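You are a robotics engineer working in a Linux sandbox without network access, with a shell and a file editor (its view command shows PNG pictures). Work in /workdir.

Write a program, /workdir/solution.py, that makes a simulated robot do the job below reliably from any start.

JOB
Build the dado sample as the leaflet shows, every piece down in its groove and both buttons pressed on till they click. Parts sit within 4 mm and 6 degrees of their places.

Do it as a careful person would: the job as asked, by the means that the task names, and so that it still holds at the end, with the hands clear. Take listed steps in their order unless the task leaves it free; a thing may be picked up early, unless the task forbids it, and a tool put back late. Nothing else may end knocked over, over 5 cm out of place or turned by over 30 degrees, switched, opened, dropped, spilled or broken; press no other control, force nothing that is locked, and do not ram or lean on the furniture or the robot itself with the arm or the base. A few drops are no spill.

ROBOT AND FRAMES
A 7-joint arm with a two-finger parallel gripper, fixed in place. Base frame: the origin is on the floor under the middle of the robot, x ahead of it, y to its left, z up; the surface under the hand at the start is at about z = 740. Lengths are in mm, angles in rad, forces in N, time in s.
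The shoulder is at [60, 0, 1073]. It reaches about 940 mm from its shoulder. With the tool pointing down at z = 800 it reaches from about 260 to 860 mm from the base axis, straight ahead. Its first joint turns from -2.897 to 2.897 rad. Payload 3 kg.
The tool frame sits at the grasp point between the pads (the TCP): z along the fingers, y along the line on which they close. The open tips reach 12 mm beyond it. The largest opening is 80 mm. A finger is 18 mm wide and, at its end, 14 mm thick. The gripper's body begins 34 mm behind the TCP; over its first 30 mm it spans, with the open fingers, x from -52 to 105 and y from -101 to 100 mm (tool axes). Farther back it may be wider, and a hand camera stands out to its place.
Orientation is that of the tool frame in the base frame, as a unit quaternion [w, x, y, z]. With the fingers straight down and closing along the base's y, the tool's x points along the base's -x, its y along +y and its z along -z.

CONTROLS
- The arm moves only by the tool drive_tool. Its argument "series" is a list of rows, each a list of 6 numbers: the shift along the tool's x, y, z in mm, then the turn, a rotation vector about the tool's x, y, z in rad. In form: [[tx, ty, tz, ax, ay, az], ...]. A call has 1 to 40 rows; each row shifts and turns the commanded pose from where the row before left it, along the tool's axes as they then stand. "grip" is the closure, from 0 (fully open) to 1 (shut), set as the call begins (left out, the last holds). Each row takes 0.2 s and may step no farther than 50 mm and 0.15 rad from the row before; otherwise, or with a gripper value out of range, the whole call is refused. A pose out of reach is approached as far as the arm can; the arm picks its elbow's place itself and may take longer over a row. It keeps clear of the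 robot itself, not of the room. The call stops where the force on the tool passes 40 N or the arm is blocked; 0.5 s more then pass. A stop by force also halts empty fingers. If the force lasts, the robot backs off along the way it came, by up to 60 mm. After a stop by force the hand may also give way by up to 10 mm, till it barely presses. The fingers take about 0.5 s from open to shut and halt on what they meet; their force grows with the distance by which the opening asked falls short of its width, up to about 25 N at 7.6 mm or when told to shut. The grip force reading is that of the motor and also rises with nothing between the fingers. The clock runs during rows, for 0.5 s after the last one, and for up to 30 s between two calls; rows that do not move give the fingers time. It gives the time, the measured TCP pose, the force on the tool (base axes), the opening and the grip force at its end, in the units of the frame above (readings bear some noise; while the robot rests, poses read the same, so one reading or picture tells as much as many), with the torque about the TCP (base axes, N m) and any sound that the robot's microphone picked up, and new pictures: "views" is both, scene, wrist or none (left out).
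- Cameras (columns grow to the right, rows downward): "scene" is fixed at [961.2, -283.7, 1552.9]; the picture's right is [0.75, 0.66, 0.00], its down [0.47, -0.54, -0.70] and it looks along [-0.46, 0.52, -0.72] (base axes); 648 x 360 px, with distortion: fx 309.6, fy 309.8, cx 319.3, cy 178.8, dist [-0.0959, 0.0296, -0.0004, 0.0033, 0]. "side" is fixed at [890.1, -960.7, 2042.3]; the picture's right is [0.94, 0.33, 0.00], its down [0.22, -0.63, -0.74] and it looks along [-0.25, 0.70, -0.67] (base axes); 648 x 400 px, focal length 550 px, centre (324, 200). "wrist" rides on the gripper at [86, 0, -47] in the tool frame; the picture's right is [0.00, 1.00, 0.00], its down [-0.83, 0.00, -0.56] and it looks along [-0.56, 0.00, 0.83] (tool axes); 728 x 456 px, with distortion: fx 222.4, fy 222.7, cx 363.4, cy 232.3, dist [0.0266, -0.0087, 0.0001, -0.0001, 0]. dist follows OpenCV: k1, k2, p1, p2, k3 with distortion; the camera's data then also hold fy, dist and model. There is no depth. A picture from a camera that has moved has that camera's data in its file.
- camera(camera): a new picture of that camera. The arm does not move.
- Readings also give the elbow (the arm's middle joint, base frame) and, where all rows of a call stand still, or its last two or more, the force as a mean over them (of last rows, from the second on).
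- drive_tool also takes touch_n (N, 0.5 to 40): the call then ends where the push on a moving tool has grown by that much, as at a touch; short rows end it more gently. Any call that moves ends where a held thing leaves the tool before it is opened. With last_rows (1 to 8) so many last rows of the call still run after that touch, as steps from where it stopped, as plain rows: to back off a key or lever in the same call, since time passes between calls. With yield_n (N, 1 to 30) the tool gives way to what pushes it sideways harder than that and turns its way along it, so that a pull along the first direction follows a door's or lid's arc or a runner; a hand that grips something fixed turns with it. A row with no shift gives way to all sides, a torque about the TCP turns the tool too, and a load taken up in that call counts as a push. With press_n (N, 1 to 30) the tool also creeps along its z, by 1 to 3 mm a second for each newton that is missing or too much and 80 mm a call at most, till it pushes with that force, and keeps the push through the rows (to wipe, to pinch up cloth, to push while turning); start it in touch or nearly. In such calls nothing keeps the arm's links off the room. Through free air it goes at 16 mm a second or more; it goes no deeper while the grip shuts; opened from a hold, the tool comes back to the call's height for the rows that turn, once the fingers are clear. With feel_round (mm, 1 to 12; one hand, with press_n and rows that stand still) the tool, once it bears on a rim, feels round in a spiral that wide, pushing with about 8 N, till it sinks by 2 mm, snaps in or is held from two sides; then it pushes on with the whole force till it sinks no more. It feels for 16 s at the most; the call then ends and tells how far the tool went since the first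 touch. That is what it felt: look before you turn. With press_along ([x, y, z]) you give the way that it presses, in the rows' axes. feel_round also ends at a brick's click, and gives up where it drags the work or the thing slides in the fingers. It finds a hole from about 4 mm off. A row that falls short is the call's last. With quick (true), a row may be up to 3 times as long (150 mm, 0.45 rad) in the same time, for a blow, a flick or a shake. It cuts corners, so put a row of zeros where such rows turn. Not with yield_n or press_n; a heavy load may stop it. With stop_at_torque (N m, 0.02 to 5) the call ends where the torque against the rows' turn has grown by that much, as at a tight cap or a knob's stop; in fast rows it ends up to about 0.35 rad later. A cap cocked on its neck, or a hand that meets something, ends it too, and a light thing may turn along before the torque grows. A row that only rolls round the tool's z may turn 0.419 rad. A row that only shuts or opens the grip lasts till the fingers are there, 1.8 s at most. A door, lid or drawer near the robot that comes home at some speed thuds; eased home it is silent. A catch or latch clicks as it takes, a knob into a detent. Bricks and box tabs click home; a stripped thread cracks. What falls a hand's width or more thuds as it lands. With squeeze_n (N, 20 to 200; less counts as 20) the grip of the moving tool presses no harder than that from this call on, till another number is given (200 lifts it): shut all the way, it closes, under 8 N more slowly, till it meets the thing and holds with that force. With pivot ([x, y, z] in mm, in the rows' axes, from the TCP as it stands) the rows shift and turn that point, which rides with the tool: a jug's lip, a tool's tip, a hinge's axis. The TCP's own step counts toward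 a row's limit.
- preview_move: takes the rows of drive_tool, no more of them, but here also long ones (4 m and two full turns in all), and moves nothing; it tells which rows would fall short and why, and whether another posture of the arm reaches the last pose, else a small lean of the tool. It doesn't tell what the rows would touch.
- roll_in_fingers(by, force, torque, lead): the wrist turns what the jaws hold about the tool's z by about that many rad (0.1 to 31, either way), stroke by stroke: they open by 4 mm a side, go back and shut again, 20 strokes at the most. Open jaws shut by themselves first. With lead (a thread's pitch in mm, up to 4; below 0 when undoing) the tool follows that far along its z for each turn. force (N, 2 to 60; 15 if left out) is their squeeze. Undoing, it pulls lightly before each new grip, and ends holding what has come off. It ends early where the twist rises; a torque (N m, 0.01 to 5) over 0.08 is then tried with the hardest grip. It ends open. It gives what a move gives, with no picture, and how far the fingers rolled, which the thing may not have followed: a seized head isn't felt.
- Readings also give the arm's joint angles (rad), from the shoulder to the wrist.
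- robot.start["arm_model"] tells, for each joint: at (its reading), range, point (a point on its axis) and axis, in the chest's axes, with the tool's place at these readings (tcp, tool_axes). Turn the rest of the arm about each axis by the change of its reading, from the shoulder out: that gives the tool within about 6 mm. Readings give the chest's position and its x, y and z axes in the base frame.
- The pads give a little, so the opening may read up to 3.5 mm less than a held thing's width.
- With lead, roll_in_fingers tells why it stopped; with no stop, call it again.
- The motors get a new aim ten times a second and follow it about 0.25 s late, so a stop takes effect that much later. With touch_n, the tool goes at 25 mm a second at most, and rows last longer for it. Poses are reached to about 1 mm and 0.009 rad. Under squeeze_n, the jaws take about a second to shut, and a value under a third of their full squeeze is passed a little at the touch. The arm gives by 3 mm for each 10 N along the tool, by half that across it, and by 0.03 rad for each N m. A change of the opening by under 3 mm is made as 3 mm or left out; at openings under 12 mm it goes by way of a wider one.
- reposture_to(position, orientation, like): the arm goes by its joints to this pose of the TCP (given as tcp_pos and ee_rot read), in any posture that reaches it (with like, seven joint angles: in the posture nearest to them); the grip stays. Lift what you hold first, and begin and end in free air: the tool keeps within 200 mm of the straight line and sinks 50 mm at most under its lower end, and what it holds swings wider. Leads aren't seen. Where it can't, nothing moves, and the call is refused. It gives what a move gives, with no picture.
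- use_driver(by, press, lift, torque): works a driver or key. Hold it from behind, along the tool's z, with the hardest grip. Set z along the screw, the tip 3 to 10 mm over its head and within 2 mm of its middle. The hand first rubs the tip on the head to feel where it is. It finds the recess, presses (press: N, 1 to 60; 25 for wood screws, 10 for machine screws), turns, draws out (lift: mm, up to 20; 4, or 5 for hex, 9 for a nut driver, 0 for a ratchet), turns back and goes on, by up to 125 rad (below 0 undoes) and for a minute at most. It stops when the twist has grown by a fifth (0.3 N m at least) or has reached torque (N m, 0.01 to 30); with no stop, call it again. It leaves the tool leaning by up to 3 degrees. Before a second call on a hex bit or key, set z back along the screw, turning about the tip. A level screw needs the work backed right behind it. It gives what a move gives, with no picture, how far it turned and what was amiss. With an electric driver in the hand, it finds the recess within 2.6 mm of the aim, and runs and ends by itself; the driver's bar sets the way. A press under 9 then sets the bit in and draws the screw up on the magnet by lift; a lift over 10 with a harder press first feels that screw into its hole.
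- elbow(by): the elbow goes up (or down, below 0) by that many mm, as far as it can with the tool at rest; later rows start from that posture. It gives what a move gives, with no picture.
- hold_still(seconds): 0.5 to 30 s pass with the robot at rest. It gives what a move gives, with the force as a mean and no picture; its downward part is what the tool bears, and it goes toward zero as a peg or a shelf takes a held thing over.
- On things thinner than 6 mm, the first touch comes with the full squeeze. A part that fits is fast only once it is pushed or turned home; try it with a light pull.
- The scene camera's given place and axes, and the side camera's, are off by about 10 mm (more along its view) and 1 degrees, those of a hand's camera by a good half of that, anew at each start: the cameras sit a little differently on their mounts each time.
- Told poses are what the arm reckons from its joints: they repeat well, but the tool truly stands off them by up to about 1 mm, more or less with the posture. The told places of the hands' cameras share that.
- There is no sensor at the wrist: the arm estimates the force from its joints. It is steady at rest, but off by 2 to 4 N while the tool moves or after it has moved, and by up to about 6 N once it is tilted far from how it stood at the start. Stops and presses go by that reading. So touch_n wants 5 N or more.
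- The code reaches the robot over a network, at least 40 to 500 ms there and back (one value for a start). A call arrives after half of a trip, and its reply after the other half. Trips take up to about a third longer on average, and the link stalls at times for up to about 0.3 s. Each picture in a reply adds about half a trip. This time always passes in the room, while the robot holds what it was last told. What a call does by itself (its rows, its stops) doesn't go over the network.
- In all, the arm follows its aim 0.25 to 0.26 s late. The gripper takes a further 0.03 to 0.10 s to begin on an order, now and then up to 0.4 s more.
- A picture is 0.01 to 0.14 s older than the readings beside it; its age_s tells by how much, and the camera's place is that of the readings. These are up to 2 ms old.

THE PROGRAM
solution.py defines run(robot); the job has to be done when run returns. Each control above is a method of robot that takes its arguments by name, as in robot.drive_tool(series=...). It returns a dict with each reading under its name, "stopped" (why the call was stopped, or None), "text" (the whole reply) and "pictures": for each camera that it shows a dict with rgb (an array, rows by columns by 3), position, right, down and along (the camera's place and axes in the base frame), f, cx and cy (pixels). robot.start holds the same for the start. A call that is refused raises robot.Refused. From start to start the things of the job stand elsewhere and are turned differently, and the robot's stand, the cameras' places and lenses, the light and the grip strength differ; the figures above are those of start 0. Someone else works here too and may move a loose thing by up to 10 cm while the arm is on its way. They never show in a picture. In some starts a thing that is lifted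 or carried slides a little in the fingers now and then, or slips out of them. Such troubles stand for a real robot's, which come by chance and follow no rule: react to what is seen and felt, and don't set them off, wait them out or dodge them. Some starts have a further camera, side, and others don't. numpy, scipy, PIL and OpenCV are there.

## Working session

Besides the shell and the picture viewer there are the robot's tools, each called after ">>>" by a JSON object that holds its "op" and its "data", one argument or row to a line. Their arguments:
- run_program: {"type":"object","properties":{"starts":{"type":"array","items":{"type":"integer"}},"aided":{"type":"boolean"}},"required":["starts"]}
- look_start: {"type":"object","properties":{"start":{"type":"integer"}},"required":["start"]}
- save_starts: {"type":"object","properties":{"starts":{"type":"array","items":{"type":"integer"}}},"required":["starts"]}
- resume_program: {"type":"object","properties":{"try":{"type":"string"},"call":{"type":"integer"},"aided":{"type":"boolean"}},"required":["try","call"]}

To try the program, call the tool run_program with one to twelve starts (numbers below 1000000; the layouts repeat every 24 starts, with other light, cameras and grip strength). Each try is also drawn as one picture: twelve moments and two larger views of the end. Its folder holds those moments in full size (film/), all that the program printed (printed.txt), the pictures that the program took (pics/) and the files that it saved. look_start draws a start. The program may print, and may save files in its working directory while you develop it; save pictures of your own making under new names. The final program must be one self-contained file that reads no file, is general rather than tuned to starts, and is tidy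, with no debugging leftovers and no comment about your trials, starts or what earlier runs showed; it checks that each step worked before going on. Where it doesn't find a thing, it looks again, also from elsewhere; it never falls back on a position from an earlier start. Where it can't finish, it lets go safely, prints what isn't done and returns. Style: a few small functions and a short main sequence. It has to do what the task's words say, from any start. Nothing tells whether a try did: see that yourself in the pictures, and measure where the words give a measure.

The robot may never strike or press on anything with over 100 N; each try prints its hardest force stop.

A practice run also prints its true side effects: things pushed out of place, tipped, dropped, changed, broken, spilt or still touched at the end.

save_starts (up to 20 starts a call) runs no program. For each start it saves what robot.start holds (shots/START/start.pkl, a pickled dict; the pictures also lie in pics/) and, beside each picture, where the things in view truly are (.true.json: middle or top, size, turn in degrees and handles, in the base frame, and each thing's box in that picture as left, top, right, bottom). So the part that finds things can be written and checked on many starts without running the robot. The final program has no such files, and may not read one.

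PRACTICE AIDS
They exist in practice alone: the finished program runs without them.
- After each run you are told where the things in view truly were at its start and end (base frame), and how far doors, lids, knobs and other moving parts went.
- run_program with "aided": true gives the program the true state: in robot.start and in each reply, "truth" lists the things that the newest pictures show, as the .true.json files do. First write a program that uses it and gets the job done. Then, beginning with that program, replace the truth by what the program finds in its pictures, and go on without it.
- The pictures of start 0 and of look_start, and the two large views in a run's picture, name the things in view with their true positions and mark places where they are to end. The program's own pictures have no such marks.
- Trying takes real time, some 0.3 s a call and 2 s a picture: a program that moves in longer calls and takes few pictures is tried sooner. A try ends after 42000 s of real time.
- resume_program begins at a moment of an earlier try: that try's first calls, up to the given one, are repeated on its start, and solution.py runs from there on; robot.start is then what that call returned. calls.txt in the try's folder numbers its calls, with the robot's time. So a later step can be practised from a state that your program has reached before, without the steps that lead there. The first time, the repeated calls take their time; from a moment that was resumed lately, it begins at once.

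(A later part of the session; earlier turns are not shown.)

>>> {"op": "run_program", "data": {
  "starts": [0,7,12,14,15,16,18,19]
}}

```text
start 0: the program ran to its end; ended at 2850 s after 2004 calls; force stops 0; side effects: none; picture: runs/025_start0/film.png
truly, at the start (base frame, mm): beadboard middle [251.0, 414.0, 813.0], turned -45.0 degrees; beadboard middle [294.0, 456.0, 813.0], turned -45.0 degrees; beadboard middle [336.0, 498.0, 813.0], turned -45.0 degrees; beadboard middle [378.0, 541.0, 813.0], turned -45.0 degrees; fluted post middle [381.0, 647.0, 841.0], turned 50.0 degrees; plinth block middle [209.0, 475.0, 783.0], turned 130.0 degrees; beadboard middle [626.0, 39.0, 813.0], turned -45.0 degrees; beadboard middle [668.0, 81.0, 813.0], turned -45.0 degrees; beadboard middle [711.0, 124.0, 813.0], turned -45.0 degrees; beadboard middle [753.0, 166.0, 813.0], turned -45.0 degrees; fluted post middle [792.0, 270.0, 829.0], turned 122.0 degrees; plinth block middle [845.0, 173.0, 783.0], turned 131.0 degrees; skirting board middle [515.0, 303.0, 776.0], turned -45.0 degrees; shoe moulding middle [484.0, 271.0, 761.0], turned -45.0 degrees; grooved top rail middle [450.0, 237.0, 766.0], turned -45.0 degrees; chair rail middle [408.0, 196.0, 761.0], turned -45.0 degrees
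truly, at the end (base frame, mm): beadboard middle [537.0, 410.0, 831.0], turned -45.0 degrees; beadboard middle [511.0, 436.0, 831.0], turned -45.0 degrees; beadboard middle [645.0, 303.0, 831.0], turned -45.0 degrees; beadboard middle [486.0, 461.0, 831.0], turned -45.0 degrees; fluted post middle [465.0, 481.0, 849.0], turned -45.0 degrees; plinth block middle [446.0, 462.0, 803.0], turned -45.0 degrees; beadboard middle [613.0, 335.0, 831.0], turned -45.0 degrees; beadboard middle [587.0, 360.0, 831.0], turned -45.0 degrees; beadboard middle [472.0, 256.0, 813.0], turned 135.0 degrees; beadboard middle [562.0, 385.0, 831.0], turned -45.0 degrees; fluted post middle [686.0, 261.0, 849.0], turned 136.0 degrees; plinth block middle [667.0, 242.0, 803.0], turned -45.0 degrees; skirting board middle [565.0, 359.0, 796.0], turned -45.0 degrees; shoe moulding middle [553.0, 347.0, 786.0], turned -45.0 degrees; grooved top rail middle [449.0, 238.0, 766.0], turned -45.0 degrees; chair rail middle [407.0, 196.0, 761.0], turned -45.0 degrees
Trying again: the beadboard doesn't go in
Trying again: the beadboard doesn't go in
Trying again: the beadboard doesn't go in
Trying again: the beadboard doesn't go in
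Trying again: the beadboard doesn't go in
Trying again: the beadboard doesn't go in
Trying again: the beadboard doesn't go in
RESULT failed at 13 beadboard

start 7: the program ran to its end; ended at 1895 s after 1350 calls; force stops 4, the hardest at 43 N; side effects: none; picture: runs/025_start7/film.png
truly, at the start (base frame, mm): beadboard middle [145.0, 590.0, 813.0], turned -45.0 degrees; beadboard middle [187.0, 633.0, 813.0], turned -45.0 degrees; beadboard middle [230.0, 675.0, 813.0], turned -45.0 degrees; beadboard middle [272.0, 718.0, 813.0], turned -45.0 degrees; fluted post middle [98.0, 571.0, 841.0], turned 99.0 degrees; plinth block middle [41.0, 711.0, 783.0], turned -23.0 degrees; beadboard middle [520.0, 216.0, 813.0], turned -45.0 degrees; beadboard middle [562.0, 258.0, 813.0], turned -45.0 degrees; beadboard middle [605.0, 301.0, 813.0], turned -45.0 degrees; beadboard middle [647.0, 343.0, 813.0], turned -45.0 degrees; fluted post middle [648.0, 410.0, 841.0], turned -54.0 degrees; plinth block middle [481.0, 134.0, 771.0], turned -61.0 degrees; skirting board middle [409.0, 479.0, 776.0], turned -45.0 degrees; shoe moulding middle [378.0, 448.0, 761.0], turned -45.0 degrees; grooved top rail middle [366.0, 399.0, 766.0], turned 134.0 degrees; chair rail middle [302.0, 373.0, 761.0], turned -45.0 degrees
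truly, at the end (base frame, mm): beadboard middle [141.0, 587.0, 813.0], turned -45.0 degrees; beadboard middle [183.0, 630.0, 813.0], turned -45.0 degrees; beadboard middle [223.0, 671.0, 813.0], turned -45.0 degrees; beadboard middle [268.0, 715.0, 813.0], turned -45.0 degrees; fluted post middle [360.0, 653.0, 849.0], turned -45.0 degrees; plinth block middle [371.0, 448.0, 783.0], turned -75.0 degrees; beadboard middle [517.0, 214.0, 813.0], turned -45.0 degrees; beadboard middle [560.0, 257.0, 813.0], turned -45.0 degrees; beadboard middle [602.0, 300.0, 813.0], turned -45.0 degrees; beadboard middle [644.0, 342.0, 813.0], turned -45.0 degrees; fluted post middle [581.0, 433.0, 849.0], turned -44.0 degrees; plinth block middle [481.0, 134.0, 771.0], turned -61.0 degrees; skirting board middle [459.0, 532.0, 796.0], turned -45.0 degrees; shoe moulding middle [448.0, 519.0, 786.0], turned -45.0 degrees; grooved top rail middle [363.0, 397.0, 766.0], turned 134.0 degrees; chair rail middle [299.0, 370.0, 761.0], turned -45.0 degrees
Trying again: the shoe moulding doesn't come up
Trying again: the beadboard doesn't come up
Trying again: the plinth block doesn't go in
Trying again: the plinth block doesn't go in
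Trying again: the plinth block doesn't go in
Trying again: the plinth block doesn't go in
Trying again: the plinth block doesn't go in
RESULT failed at 4 plinth block

start 12: the program ran to its end; ended at 1049 s after 714 calls; force stops 0; side effects: none; picture: runs/025_start12/film.png
truly, at the start (base frame, mm): beadboard middle [357.0, 378.0, 813.0], turned -45.0 degrees; beadboard middle [400.0, 421.0, 813.0], turned -45.0 degrees; beadboard middle [442.0, 463.0, 813.0], turned -45.0 degrees; beadboard middle [484.0, 505.0, 813.0], turned -45.0 degrees; fluted post middle [199.0, 606.0, 755.0], turned 62.0 degrees; plinth block middle [415.0, 559.0, 783.0], turned 127.0 degrees; beadboard middle [732.0, 3.0, 813.0], turned -45.0 degrees; beadboard middle [774.0, 46.0, 813.0], turned -45.0 degrees; beadboard middle [817.0, 88.0, 813.0], turned -45.0 degrees; beadboard middle [859.0, 131.0, 813.0], turned -45.0 degrees; fluted post middle [899.0, 72.0, 841.0], turned -35.0 degrees; plinth block middle [753.0, 107.0, 783.0], turned -26.0 degrees; skirting board middle [621.0, 267.0, 776.0], turned -45.0 degrees; shoe moulding middle [590.0, 236.0, 761.0], turned -45.0 degrees; grooved top rail middle [556.0, 202.0, 766.0], turned -45.0 degrees; chair rail middle [514.0, 160.0, 761.0], turned -45.0 degrees
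truly, at the end (base frame, mm): beadboard middle [357.0, 378.0, 813.0], turned -45.0 degrees; beadboard middle [408.0, 497.0, 765.0], turned -44.0 degrees; beadboard middle [87.0, 553.0, 801.0], turned -135.0 degrees; beadboard middle [597.0, 422.0, 831.0], turned -45.0 degrees; fluted post middle [576.0, 443.0, 849.0], turned -45.0 degrees; plinth block middle [557.0, 423.0, 803.0], turned 135.0 degrees; beadboard middle [732.0, 3.0, 813.0], turned -45.0 degrees; beadboard middle [774.0, 46.0, 813.0], turned -45.0 degrees; beadboard middle [319.0, 534.0, 813.0], turned 15.0 degrees; beadboard middle [859.0, 131.0, 813.0], turned -45.0 degrees; fluted post middle [796.0, 222.0, 849.0], turned -45.0 degrees; plinth block middle [777.0, 203.0, 803.0], turned 135.0 degrees; skirting board middle [675.0, 320.0, 796.0], turned -45.0 degrees; shoe moulding middle [663.0, 308.0, 786.0], turned -45.0 degrees; grooved top rail middle [554.0, 201.0, 766.0], turned -45.0 degrees; chair rail middle [514.0, 160.0, 761.0], turned -45.0 degrees
Trying again: stopped in row 4: the held thing left the tool; the commanded pose is now the measured one
Trying again: there is no way to take the beadboard
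Trying again: there is no way to take the beadboard
Trying again: there is no way to take the beadboard
Trying again: there is no way to take the beadboard
Trying again: there is no way to take the beadboard
RESULT failed at 7 beadboard

start 14: the program ran to its end; ended at 2407 s after 1493 calls; force stops 1, the hardest at 40 N; side effects: none; picture: runs/025_start14/film.png
truly, at the start (base frame, mm): beadboard middle [322.0, 343.0, 813.0], turned -45.0 degrees; beadboard middle [364.0, 385.0, 813.0], turned -45.0 degrees; beadboard middle [407.0, 428.0, 813.0], turned -45.0 degrees; beadboard middle [449.0, 470.0, 813.0], turned -45.0 degrees; fluted post middle [252.0, 662.0, 755.0], turned -120.0 degrees; plinth block middle [484.0, 535.0, 783.0], turned -92.0 degrees; beadboard middle [697.0, -32.0, 813.0], turned -45.0 degrees; beadboard middle [739.0, 11.0, 813.0], turned -45.0 degrees; beadboard middle [781.0, 53.0, 813.0], turned -45.0 degrees; beadboard middle [824.0, 95.0, 813.0], turned -45.0 degrees; fluted post middle [853.0, -144.0, 829.0], turned 94.0 degrees; plinth block middle [851.0, 40.0, 783.0], turned 148.0 degrees; skirting board middle [585.0, 232.0, 776.0], turned -45.0 degrees; shoe moulding middle [554.0, 201.0, 761.0], turned -45.0 degrees; grooved top rail middle [520.0, 167.0, 766.0], turned -45.0 degrees; chair rail middle [498.0, 60.0, 759.0], turned 130.0 degrees
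truly, at the end (base frame, mm): beadboard middle [605.0, 343.0, 831.0], turned -45.0 degrees; beadboard middle [580.0, 368.0, 831.0], turned -45.0 degrees; beadboard middle [707.0, 242.0, 831.0], turned -45.0 degrees; beadboard middle [554.0, 394.0, 831.0], turned -45.0 degrees; fluted post middle [533.0, 415.0, 849.0], turned -45.0 degrees; plinth block middle [514.0, 396.0, 803.0], turned -44.0 degrees; beadboard middle [681.0, 267.0, 831.0], turned -45.0 degrees; beadboard middle [656.0, 293.0, 831.0], turned -45.0 degrees; beadboard middle [732.0, 217.0, 831.0], turned -44.0 degrees; beadboard middle [630.0, 318.0, 831.0], turned -45.0 degrees; fluted post middle [754.0, 195.0, 849.0], turned 135.0 degrees; plinth block middle [735.0, 176.0, 803.0], turned -45.0 degrees; skirting board middle [632.0, 293.0, 796.0], turned -45.0 degrees; shoe moulding middle [619.0, 282.0, 786.0], turned -45.0 degrees; grooved top rail middle [643.0, 305.0, 896.0], turned -45.0 degrees; chair rail middle [641.0, 301.0, 919.0], turned -45.0 degrees
Trying again: the beadboard doesn't go in
Trying again: the beadboard doesn't go in
Trying again: the beadboard doesn't go in
Trying again: the fingers have missed the beadboard
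RESULT done

start 15: the program ran to its end; ended at 911 s after 580 calls; force stops 0; side effects: none; picture: runs/025_start15/film.png
truly, at the start (base frame, mm): beadboard middle [286.0, 520.0, 813.0], turned -45.0 degrees; beadboard middle [329.0, 562.0, 813.0], turned -45.0 degrees; beadboard middle [371.0, 604.0, 813.0], turned -45.0 degrees; beadboard middle [414.0, 647.0, 813.0], turned -45.0 degrees; fluted post middle [213.0, 701.0, 829.0], turned -108.0 degrees; plinth block middle [497.0, 660.0, 783.0], turned 170.0 degrees; beadboard middle [661.0, 145.0, 813.0], turned -45.0 degrees; beadboard middle [704.0, 187.0, 813.0], turned -45.0 degrees; beadboard middle [746.0, 230.0, 813.0], turned -45.0 degrees; beadboard middle [788.0, 272.0, 813.0], turned -45.0 degrees; fluted post middle [891.0, 100.0, 829.0], turned 33.0 degrees; plinth block middle [941.0, 163.0, 771.0], turned -4.0 degrees; skirting board middle [550.0, 409.0, 776.0], turned -45.0 degrees; shoe moulding middle [519.0, 377.0, 761.0], turned -45.0 degrees; grooved top rail middle [485.0, 344.0, 766.0], turned -45.0 degrees; chair rail middle [443.0, 302.0, 761.0], turned -45.0 degrees
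truly, at the end (base frame, mm): beadboard middle [287.0, 520.0, 813.0], turned -45.0 degrees; beadboard middle [329.0, 562.0, 813.0], turned -45.0 degrees; beadboard middle [163.0, 604.0, 813.0], turned -135.0 degrees; beadboard middle [414.0, 647.0, 813.0], turned -45.0 degrees; fluted post middle [505.0, 584.0, 849.0], turned 135.0 degrees; plinth block middle [486.0, 565.0, 803.0], turned -45.0 degrees; beadboard middle [661.0, 145.0, 813.0], turned -45.0 degrees; beadboard middle [704.0, 187.0, 813.0], turned -45.0 degrees; beadboard middle [26.0, 638.0, 801.0], turned -45.0 degrees; beadboard middle [789.0, 272.0, 813.0], turned -45.0 degrees; fluted post middle [725.0, 363.0, 849.0], turned -45.0 degrees; plinth block middle [941.0, 163.0, 771.0], turned -4.0 degrees; skirting board middle [604.0, 462.0, 796.0], turned -45.0 degrees; shoe moulding middle [593.0, 449.0, 786.0], turned -45.0 degrees; grooved top rail middle [485.0, 344.0, 766.0], turned -45.0 degrees; chair rail middle [443.0, 302.0, 761.0], turned -45.0 degrees
Trying again: the beadboard doesn't come up
Trying again: the fingers don't get round the plinth block
Trying again: the fingers don't get round the plinth block
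Trying again: the fingers don't get round the plinth block
Trying again: the fingers don't get round the plinth block
Trying again: the fingers don't get round the plinth block
RESULT failed at 5 plinth block

start 16: the program ran to its end; ended at 558 s after 340 calls; force stops 0; side effects: none; picture: runs/025_start16/film.png
truly, at the start (base frame, mm): beadboard middle [216.0, 449.0, 813.0], turned -45.0 degrees; beadboard middle [258.0, 491.0, 813.0], turned -45.0 degrees; beadboard middle [301.0, 534.0, 813.0], turned -45.0 degrees; beadboard middle [343.0, 576.0, 813.0], turned -45.0 degrees; fluted post middle [307.0, 716.0, 841.0], turned 53.0 degrees; plinth block middle [141.0, 490.0, 783.0], turned 90.0 degrees; beadboard middle [590.0, 74.0, 813.0], turned -45.0 degrees; beadboard middle [633.0, 117.0, 813.0], turned -45.0 degrees; beadboard middle [675.0, 159.0, 813.0], turned -45.0 degrees; beadboard middle [718.0, 202.0, 813.0], turned -45.0 degrees; fluted post middle [873.0, 323.0, 758.0], turned -41.0 degrees; plinth block middle [764.0, 121.0, 783.0], turned -91.0 degrees; skirting board middle [479.0, 338.0, 776.0], turned -45.0 degrees; shoe moulding middle [448.0, 307.0, 761.0], turned -45.0 degrees; grooved top rail middle [414.0, 273.0, 766.0], turned -45.0 degrees; chair rail middle [373.0, 231.0, 761.0], turned -45.0 degrees
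truly, at the end (base frame, mm): beadboard middle [216.0, 449.0, 813.0], turned -45.0 degrees; beadboard middle [258.0, 491.0, 813.0], turned -45.0 degrees; beadboard middle [301.0, 534.0, 813.0], turned -45.0 degrees; beadboard middle [343.0, 576.0, 813.0], turned -45.0 degrees; fluted post middle [434.0, 513.0, 849.0], turned -45.0 degrees; plinth block middle [141.0, 490.0, 783.0], turned 90.0 degrees; beadboard middle [590.0, 74.0, 813.0], turned -45.0 degrees; beadboard middle [633.0, 117.0, 813.0], turned -45.0 degrees; beadboard middle [675.0, 159.0, 813.0], turned -45.0 degrees; beadboard middle [718.0, 202.0, 813.0], turned -45.0 degrees; fluted post middle [938.0, 267.0, 755.0], turned 143.0 degrees; plinth block middle [764.0, 121.0, 783.0], turned -91.0 degrees; skirting board middle [533.0, 391.0, 796.0], turned -45.0 degrees; shoe moulding middle [522.0, 379.0, 786.0], turned -45.0 degrees; grooved top rail middle [414.0, 273.0, 766.0], turned -45.0 degrees; chair rail middle [373.0, 231.0, 761.0], turned -45.0 degrees
Trying again: stopped in row 5: the held thing left the tool; the commanded pose is now the measured one
Trying again: there is no way to take the post
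Trying again: there is no way to take the post
Trying again: there is no way to take the post
Trying again: there is no way to take the post
Trying again: there is no way to take the post
RESULT failed at 3 post

start 18: the program ran to its end; ended at 1322 s after 893 calls; force stops 0; side effects: none; picture: runs/025_start18/film.png
truly, at the start (base frame, mm): beadboard middle [286.0, 520.0, 813.0], turned -45.0 degrees; beadboard middle [329.0, 562.0, 813.0], turned -45.0 degrees; beadboard middle [371.0, 605.0, 813.0], turned -45.0 degrees; beadboard middle [414.0, 647.0, 813.0], turned -45.0 degrees; fluted post middle [194.0, 698.0, 829.0], turned 164.0 degrees; plinth block middle [290.0, 718.0, 783.0], turned 19.0 degrees; beadboard middle [661.0, 145.0, 813.0], turned -45.0 degrees; beadboard middle [704.0, 187.0, 813.0], turned -45.0 degrees; beadboard middle [746.0, 230.0, 813.0], turned -45.0 degrees; beadboard middle [788.0, 272.0, 813.0], turned -45.0 degrees; fluted post middle [818.0, 91.0, 841.0], turned -133.0 degrees; plinth block middle [670.0, 264.0, 783.0], turned -25.0 degrees; skirting board middle [550.0, 409.0, 776.0], turned -45.0 degrees; shoe moulding middle [519.0, 378.0, 761.0], turned -45.0 degrees; grooved top rail middle [485.0, 344.0, 766.0], turned -45.0 degrees; chair rail middle [443.0, 302.0, 761.0], turned -45.0 degrees
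truly, at the end (base frame, mm): beadboard middle [577.0, 512.0, 831.0], turned -45.0 degrees; beadboard middle [552.0, 537.0, 831.0], turned -45.0 degrees; beadboard middle [678.0, 411.0, 831.0], turned -45.0 degrees; beadboard middle [526.0, 563.0, 831.0], turned -45.0 degrees; fluted post middle [505.0, 584.0, 849.0], turned 135.0 degrees; plinth block middle [486.0, 565.0, 803.0], turned 135.0 degrees; beadboard middle [653.0, 436.0, 831.0], turned -45.0 degrees; beadboard middle [628.0, 462.0, 831.0], turned -45.0 degrees; beadboard middle [705.0, 385.0, 831.0], turned -45.0 degrees; beadboard middle [602.0, 487.0, 831.0], turned -45.0 degrees; fluted post middle [726.0, 364.0, 849.0], turned 135.0 degrees; plinth block middle [706.0, 344.0, 803.0], turned 135.0 degrees; skirting board middle [604.0, 462.0, 796.0], turned -45.0 degrees; shoe moulding middle [592.0, 449.0, 786.0], turned -45.0 degrees; grooved top rail middle [616.0, 473.0, 896.0], turned 135.0 degrees; chair rail middle [612.0, 471.0, 919.0], turned -45.0 degrees
RESULT done

start 19: the program ran to its end; ended at 1257 s after 762 calls; force stops 0; side effects: none; picture: runs/025_start19/film.png
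truly, at the start (base frame, mm): beadboard middle [251.0, 484.0, 813.0], turned -45.0 degrees; beadboard middle [293.0, 527.0, 813.0], turned -45.0 degrees; beadboard middle [336.0, 569.0, 813.0], turned -45.0 degrees; beadboard middle [378.0, 612.0, 813.0], turned -45.0 degrees; fluted post middle [166.0, 607.0, 841.0], turned 75.0 degrees; plinth block middle [138.0, 525.0, 783.0], turned -21.0 degrees; beadboard middle [626.0, 110.0, 813.0], turned -45.0 degrees; beadboard middle [668.0, 152.0, 813.0], turned -45.0 degrees; beadboard middle [711.0, 194.0, 813.0], turned -45.0 degrees; beadboard middle [753.0, 237.0, 813.0], turned -45.0 degrees; fluted post middle [636.0, 202.0, 841.0], turned -107.0 degrees; plinth block middle [773.0, 368.0, 771.0], turned 59.0 degrees; skirting board middle [515.0, 373.0, 776.0], turned -45.0 degrees; shoe moulding middle [484.0, 342.0, 761.0], turned -45.0 degrees; grooved top rail middle [450.0, 308.0, 766.0], turned -45.0 degrees; chair rail middle [503.0, 133.0, 760.0], turned -38.0 degrees
truly, at the end (base frame, mm): beadboard middle [251.0, 484.0, 813.0], turned -45.0 degrees; beadboard middle [293.0, 527.0, 813.0], turned -45.0 degrees; beadboard middle [139.0, 658.0, 801.0], turned -135.0 degrees; beadboard middle [378.0, 612.0, 813.0], turned -45.0 degrees; fluted post middle [470.0, 548.0, 849.0], turned -45.0 degrees; plinth block middle [138.0, 525.0, 783.0], turned -21.0 degrees; beadboard middle [626.0, 110.0, 813.0], turned -45.0 degrees; beadboard middle [625.0, -32.0, 801.0], turned 134.0 degrees; beadboard middle [22.0, 609.0, 801.0], turned 134.0 degrees; beadboard middle [247.0, 585.0, 813.0], turned 45.0 degrees; fluted post middle [690.0, 328.0, 849.0], turned -45.0 degrees; plinth block middle [537.0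, 318.0, 760.0], turned 108.0 degrees; skirting board middle [569.0, 426.0, 796.0], turned -45.0 degrees; shoe moulding middle [555.0, 415.0, 786.0], turned -45.0 degrees; grooved top rail middle [450.0, 308.0, 766.0], turned -45.0 degrees; chair rail middle [502.0, 132.0, 759.0], turned -38.0 degrees
Trying again: the plinth block doesn't go in
Trying again: there is no way to take the plinth block
Trying again: there is no way to take the plinth block
Trying again: there is no way to take the plinth block
Trying again: there is no way to take the plinth block
Trying again: there is no way to take the plinth block
RESULT failed at 4 plinth block
```

```bash
cd /workdir
cat p1.txt p2.txt | cut -c1-260; for s in 0 7 12 14 15 16 18 19; do echo "$s: $(grep peck runs/025_start$s/log.txt | awk '{k=$(NF>0?0:0); for(i=1;i<=NF;i++) if($i=="peck"){n=$(i+1)}; if(n!=last){printf "%s%s ", (last?c" | ":""), n; c=0}; c++; last=n} END{print c}')"; done
```

```text
== 5 top 10/10@-372,-299|bea 0/0@115,-283|pli -35/-35|bea 0/0@-412,-227|bea 0/0@-540,-267|pli -45/-45 52
== 6 top 0/0@428,-299|pos 20/-70@-3,-155|bea 0/0@396,-243|pli -10/80@-3,-155|pli -35/-35|bea 0/0@-403,-115|pli 0/-0@4,-155|pli -35/-35|RAKE|NONE chair rail [ -85. -308.   -3.]| 170
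== 20 bea 0/0@-412,-283|pli -10/-10@43,-147|pli -35/-35|bea 0/0@-300,-299|pli -35/-35|RAKE|NONE chair rail [  37. -308.   -3.]| 275
Trying again: 
Trying again: 
Trying again: 
== 9 NONE plinth block [152. 110.   4.]|NONE plinth block [152. 110.   4.]|NONE plinth block [152. 110.   4.]|bea 0/-0@363,-299|pli 55/-35@3,-147|pli -35/-35|NONE plinth block [152. 110.   4.]| 34
Trying again: 
Trying again: 
Trying again: 
== 17 NONE button [127.  96.  -2.]|NONE button [127.  96.  -2.]|NONE button [127.  96.  -2.]|pos 35/35@-508,-219|pos -20/70|bea 0/0@107,-283|pli -35/-35|bea 0/0@-188,-299|pli -35/-35|NONE button [127.  96.  -2.]| 49
== 13 pos -20/-20|bea 0/-0@-404,-83|pli 70/70 g1.4@-60,-227|pli -35/-35|bea 0/-0@-412,-227|bea 0/-0@-532,-131|pli -35/-35|RAKE|NONE button [ 469. -139.   -2.]| 61
== 11 pli 0/0@-3,-220|pos 35/-55|pos 35/35|bea 0/0@-403,-84|pli -35/-35|bea 0/0@-547,-124|pli 0/0@12,-220|pli -45/-45|NONE button [-283. -296.   -2.]||NONE button [308.  92.  -2.]| 369
== 23 pos -20/-20|bea 0/0@307,-300|pli 35/35@3,-140|pli -35/-35|bea 0/0@-372,-300|pli 0/0@3,-140|pli -35/-35 80
== 1 but 0/0@-4,-219|bea 0/0@379,-291|bea 0/0@-452,-139|pli 0/0@59,-147|pli -35/-35|bea 0/0@-356,-243|pli -20/-20@59,-147|pli -35/-35|RAKE|cha 35/35|but 0/0 g1.8 83
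== 10 pli 0/0@500,-292|bea 20/20@115,-219|pli 10/10@403,-219|pli 55/-35|bea 20/20@-140,-219|bea 0/0@-372,-299|pli 0/0@403,-219|pli 55/-35|RAKE|cha 35/35 48
== 8 pos -35/-35|bea 0/0@-452,-147|pli -10/-10@3,-291|pli -35/-35|bea -20/-20@-436,-283|pli -35/-35|bea -0/-0@-572,-211|bea -35/-35@-124,-155|bea 20/20 65
0: shoe 1 | skirt 1 | post 4 | plint 10 | beadb 113
7: shoe 1 | skirt 1 | post 4 | plint 70
12: shoe 1 | skirt 1 | post 4 | plint 9 | beadb 2
14: shoe 3 | skirt 1 | post 4 | plint 8 | beadb 59 | top 2 | chair 1 | butto 2
15: shoe 1 | skirt 1 | post 9 | plint 4
16: shoe 1 | skirt 1 | post 2
18: shoe 1 | skirt 3 | post 4 | plint 4 | beadb 17 | top 2 | chair 1 | butto 2
19: shoe 2 | skirt 3 | post 4 | plint 14
```

```bash
cd /workdir; grep -E "stopped" runs/025_start7/calls.log | grep -v "changed by as" | cut -c1-220; sed -n '/plan shoe/,+8p' runs/025_start7/log.txt | cut -c6-200 | head -14; grep -B6 -A3 "beadboard doesn't come up" runs/025_start7/log.txt | cut -c6-180;  grep -B5 -A3 "beadboard doesn't come up" runs/025_start15/log.txt | cut -c6-180
```

```text
51 96.5 drive 3 [  0.   -0.1 -30. ] {} q 0.88 0.46 -0.01 2.23 0.02 0.44 -1.50 at [414.3, 412.5, 800.8] F [0.4, -0.8, -0.8] w 0.0 stopped in row 3: the held thing left the tool; the commanded pose is 
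276 430.7 drive 3 [ -0.3   0.1 -30. ] {} q 1.32 0.64 0.01 1.60 -0.01 0.89 0.55 at [231.5, 675.8, 897.2] F [1.8, -0.3, -1.5] w 0.0 stopped in row 3: the held thing left the tool; the commanded pose is 
553 821.8 drive 3 [ 3.  -0.8  1.4] {'touch_n': 10} q 0.81 0.68 0.33 1.84 -1.96 0.37 2.07 at [341.2, 631.5, 844.9] F [2.7, -0.3, 0.7] w 30.2 stopped in row 3: the force on the tool passed its limit at 41 N (the 
618 904.2 drive 11 [11.5 -0.5 11.8] {'touch_n': 6} q 0.73 0.71 0.41 1.83 -1.99 0.37 2.05 at [342.4, 631.6, 840.2] F [0.2, -1.1, 0.1] w 30.2 stopped in row 6: the force on the tool passed its limit at 43 N (the 
706 1013.9 drive 11 [11.5 -0.5 11.8] {'touch_n': 6} q 0.70 0.71 0.46 1.85 -1.99 0.41 2.05 at [338.8, 630.5, 840.3] F [1.4, -1.3, 1.5] w 30.2 stopped in row 5: the force on the tool passed its limit at 41 N (the 
736 1051.5 drive 11 [11.4 -0.5 11.9] {'touch_n': 6} q 0.69 0.72 0.47 1.84 -1.97 0.41 2.02 at [337.9, 633.5, 840.1] F [1.8, -0.7, 1.8] w 30.2 stopped in row 5: the force on the tool passed its limit at 42 N (the 
  52    plan shoe  lean 0/-0 gap 1.1/1.5 at [52.  0. 18.] w14 @(0,-33,34) tilt 0 yaw 0
  88 #7 hover shoe  0.54 0.32 [0.0 -0.1 -0.0|-0 0 -1]
  94    down shoe  [0.2 -0.1 0.0|5 1 -0] None 19.2
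  95    grip shoe  [0.2 -0.1 -0.3|5 1 -0] 12.7 42.8
g again: the shoe moulding doesn't come up
 107 #8 base  0.42 [0.2 -0.4 0.0|-0 -0 -0]
 110 #9 base  0.42 [0.2 -0.1 0.0|-0 -0 0]
 163    sought shoe  2.5 @(2,-135,9) tilt 0 yaw -1
 185 #12 locate shoe  2.3 @(2,-135,9) tilt 0 yaw -1 moved 0.3
 185    plan shoe  lean 0/-0 gap 1.0/1.5 at [52.  0. 18.] w14 @(0,-34,34) tilt 0 yaw 0
 191 #13 hover shoe  0.52 0.40 [0.1 -0.0 0.0|-0 0 -0]
 198    down shoe  [-0.3 -0.4 0.3|0 1 -1] None 18.9
 199    grip shoe  [-0.3 -0.4 0.0|0 1 -1] 12.7 42.8
 206 #14 held shoe  0.43 [0.3 0.1 0.0|-0 0 0] 0.49/0.43 0.49/0.43 [0.3 0.1 0.1|-0 3 0] base 0.32 [0.4 0.3 0.0|0 -0 -1] [0.5 -0.2 -0.6|-0 3 1]
 404 #31 locate plint 3.2 @(-424,-188,31) tilt 0 yaw -157 moved 0.7
 404    plan plint lean -45/-45 gap 12.0/-15.4 at [ 0. -6. 58.] w31 @(-156,-26,51) tilt 0 yaw -0 BLOCKED by bead
 404    plan beadb lean 0/0 gap 12.0/12.0 at [  0.  -0. 115.] w40 @(364,-300,50) tilt 0 yaw 0
 421 #32 hover beadb 0.54 0.60 [0.0 2.4 -0.9|10 -1 -2]
 428    down beadb [0.3 0.1 0.3|1 2 -1] None 59.9
 430    grip beadb [0.3 0.1 -0.0|-2 -1 -1] 40.5 42.9
g again: the beadboard doesn't come up
 439 #33 base  0.39 [0.1 0.1 -0.0|-0 -0 0]
 442 #34 base  0.46 [0.2 0.1 -0.0|-0 -0 -0]
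 463 #37 locate plint 3.1 @(-424,-188,31) tilt 0 yaw -157 moved 0.1
 628    plan plint lean -35/-35 gap 3.2/9.6 at [-9.  0. 58.] w16 VIA @(-4,-148,31) tilt 0 yaw 90 BLOCKED by bead,bead,bead
 628    plan beadb lean 0/0 gap 12.0/12.0 at [  0.  -0. 115.] w40 @(-532,-300,49) tilt 0 yaw 0
 640 #52 hover beadb 0.59 0.66 [0.7 1.9 -0.7|7 -3 -5]
 652    down beadb [-0.0 -0.2 -0.1|-2 0 2] None 59.9
 654    grip beadb [-0.1 -0.1 -0.3|-2 0 2] 40.5 31.2
g again: the beadboard doesn't come up
 662 #53 base  0.51 [-0.1 0.1 0.0|-0 -0 0]
 666 #54 base  0.50 [0.0 0.0 0.0|-0 -0 0]
 679 #57 locate plint 3.5 @(450,10,21) tilt 0 yaw 41 moved 0.1
```

```bash
cd /workdir; wc -l src/*.py; ls runs | tail -20
```

```text
  122 src/a_geom.py
   23 src/b2_kit.py
   81 src/b3_parts.py
   88 src/b_shapes.py
   87 src/c_arm.py
  179 src/e_vision.py
   29 src/f_find.py
  120 src/g_arm.py
  324 src/h_bench.py
  135 src/i_plan.py
  413 src/j_work.py
 1601 total
021_start4
022_start0
022_start2
022_start3
022_start4
023_start0
024_start0
024_start12
024_start2
024_start3
024_start4
024_start7
025_start0
025_start12
025_start14
025_start15
025_start16
025_start18
025_start19
025_start7
```

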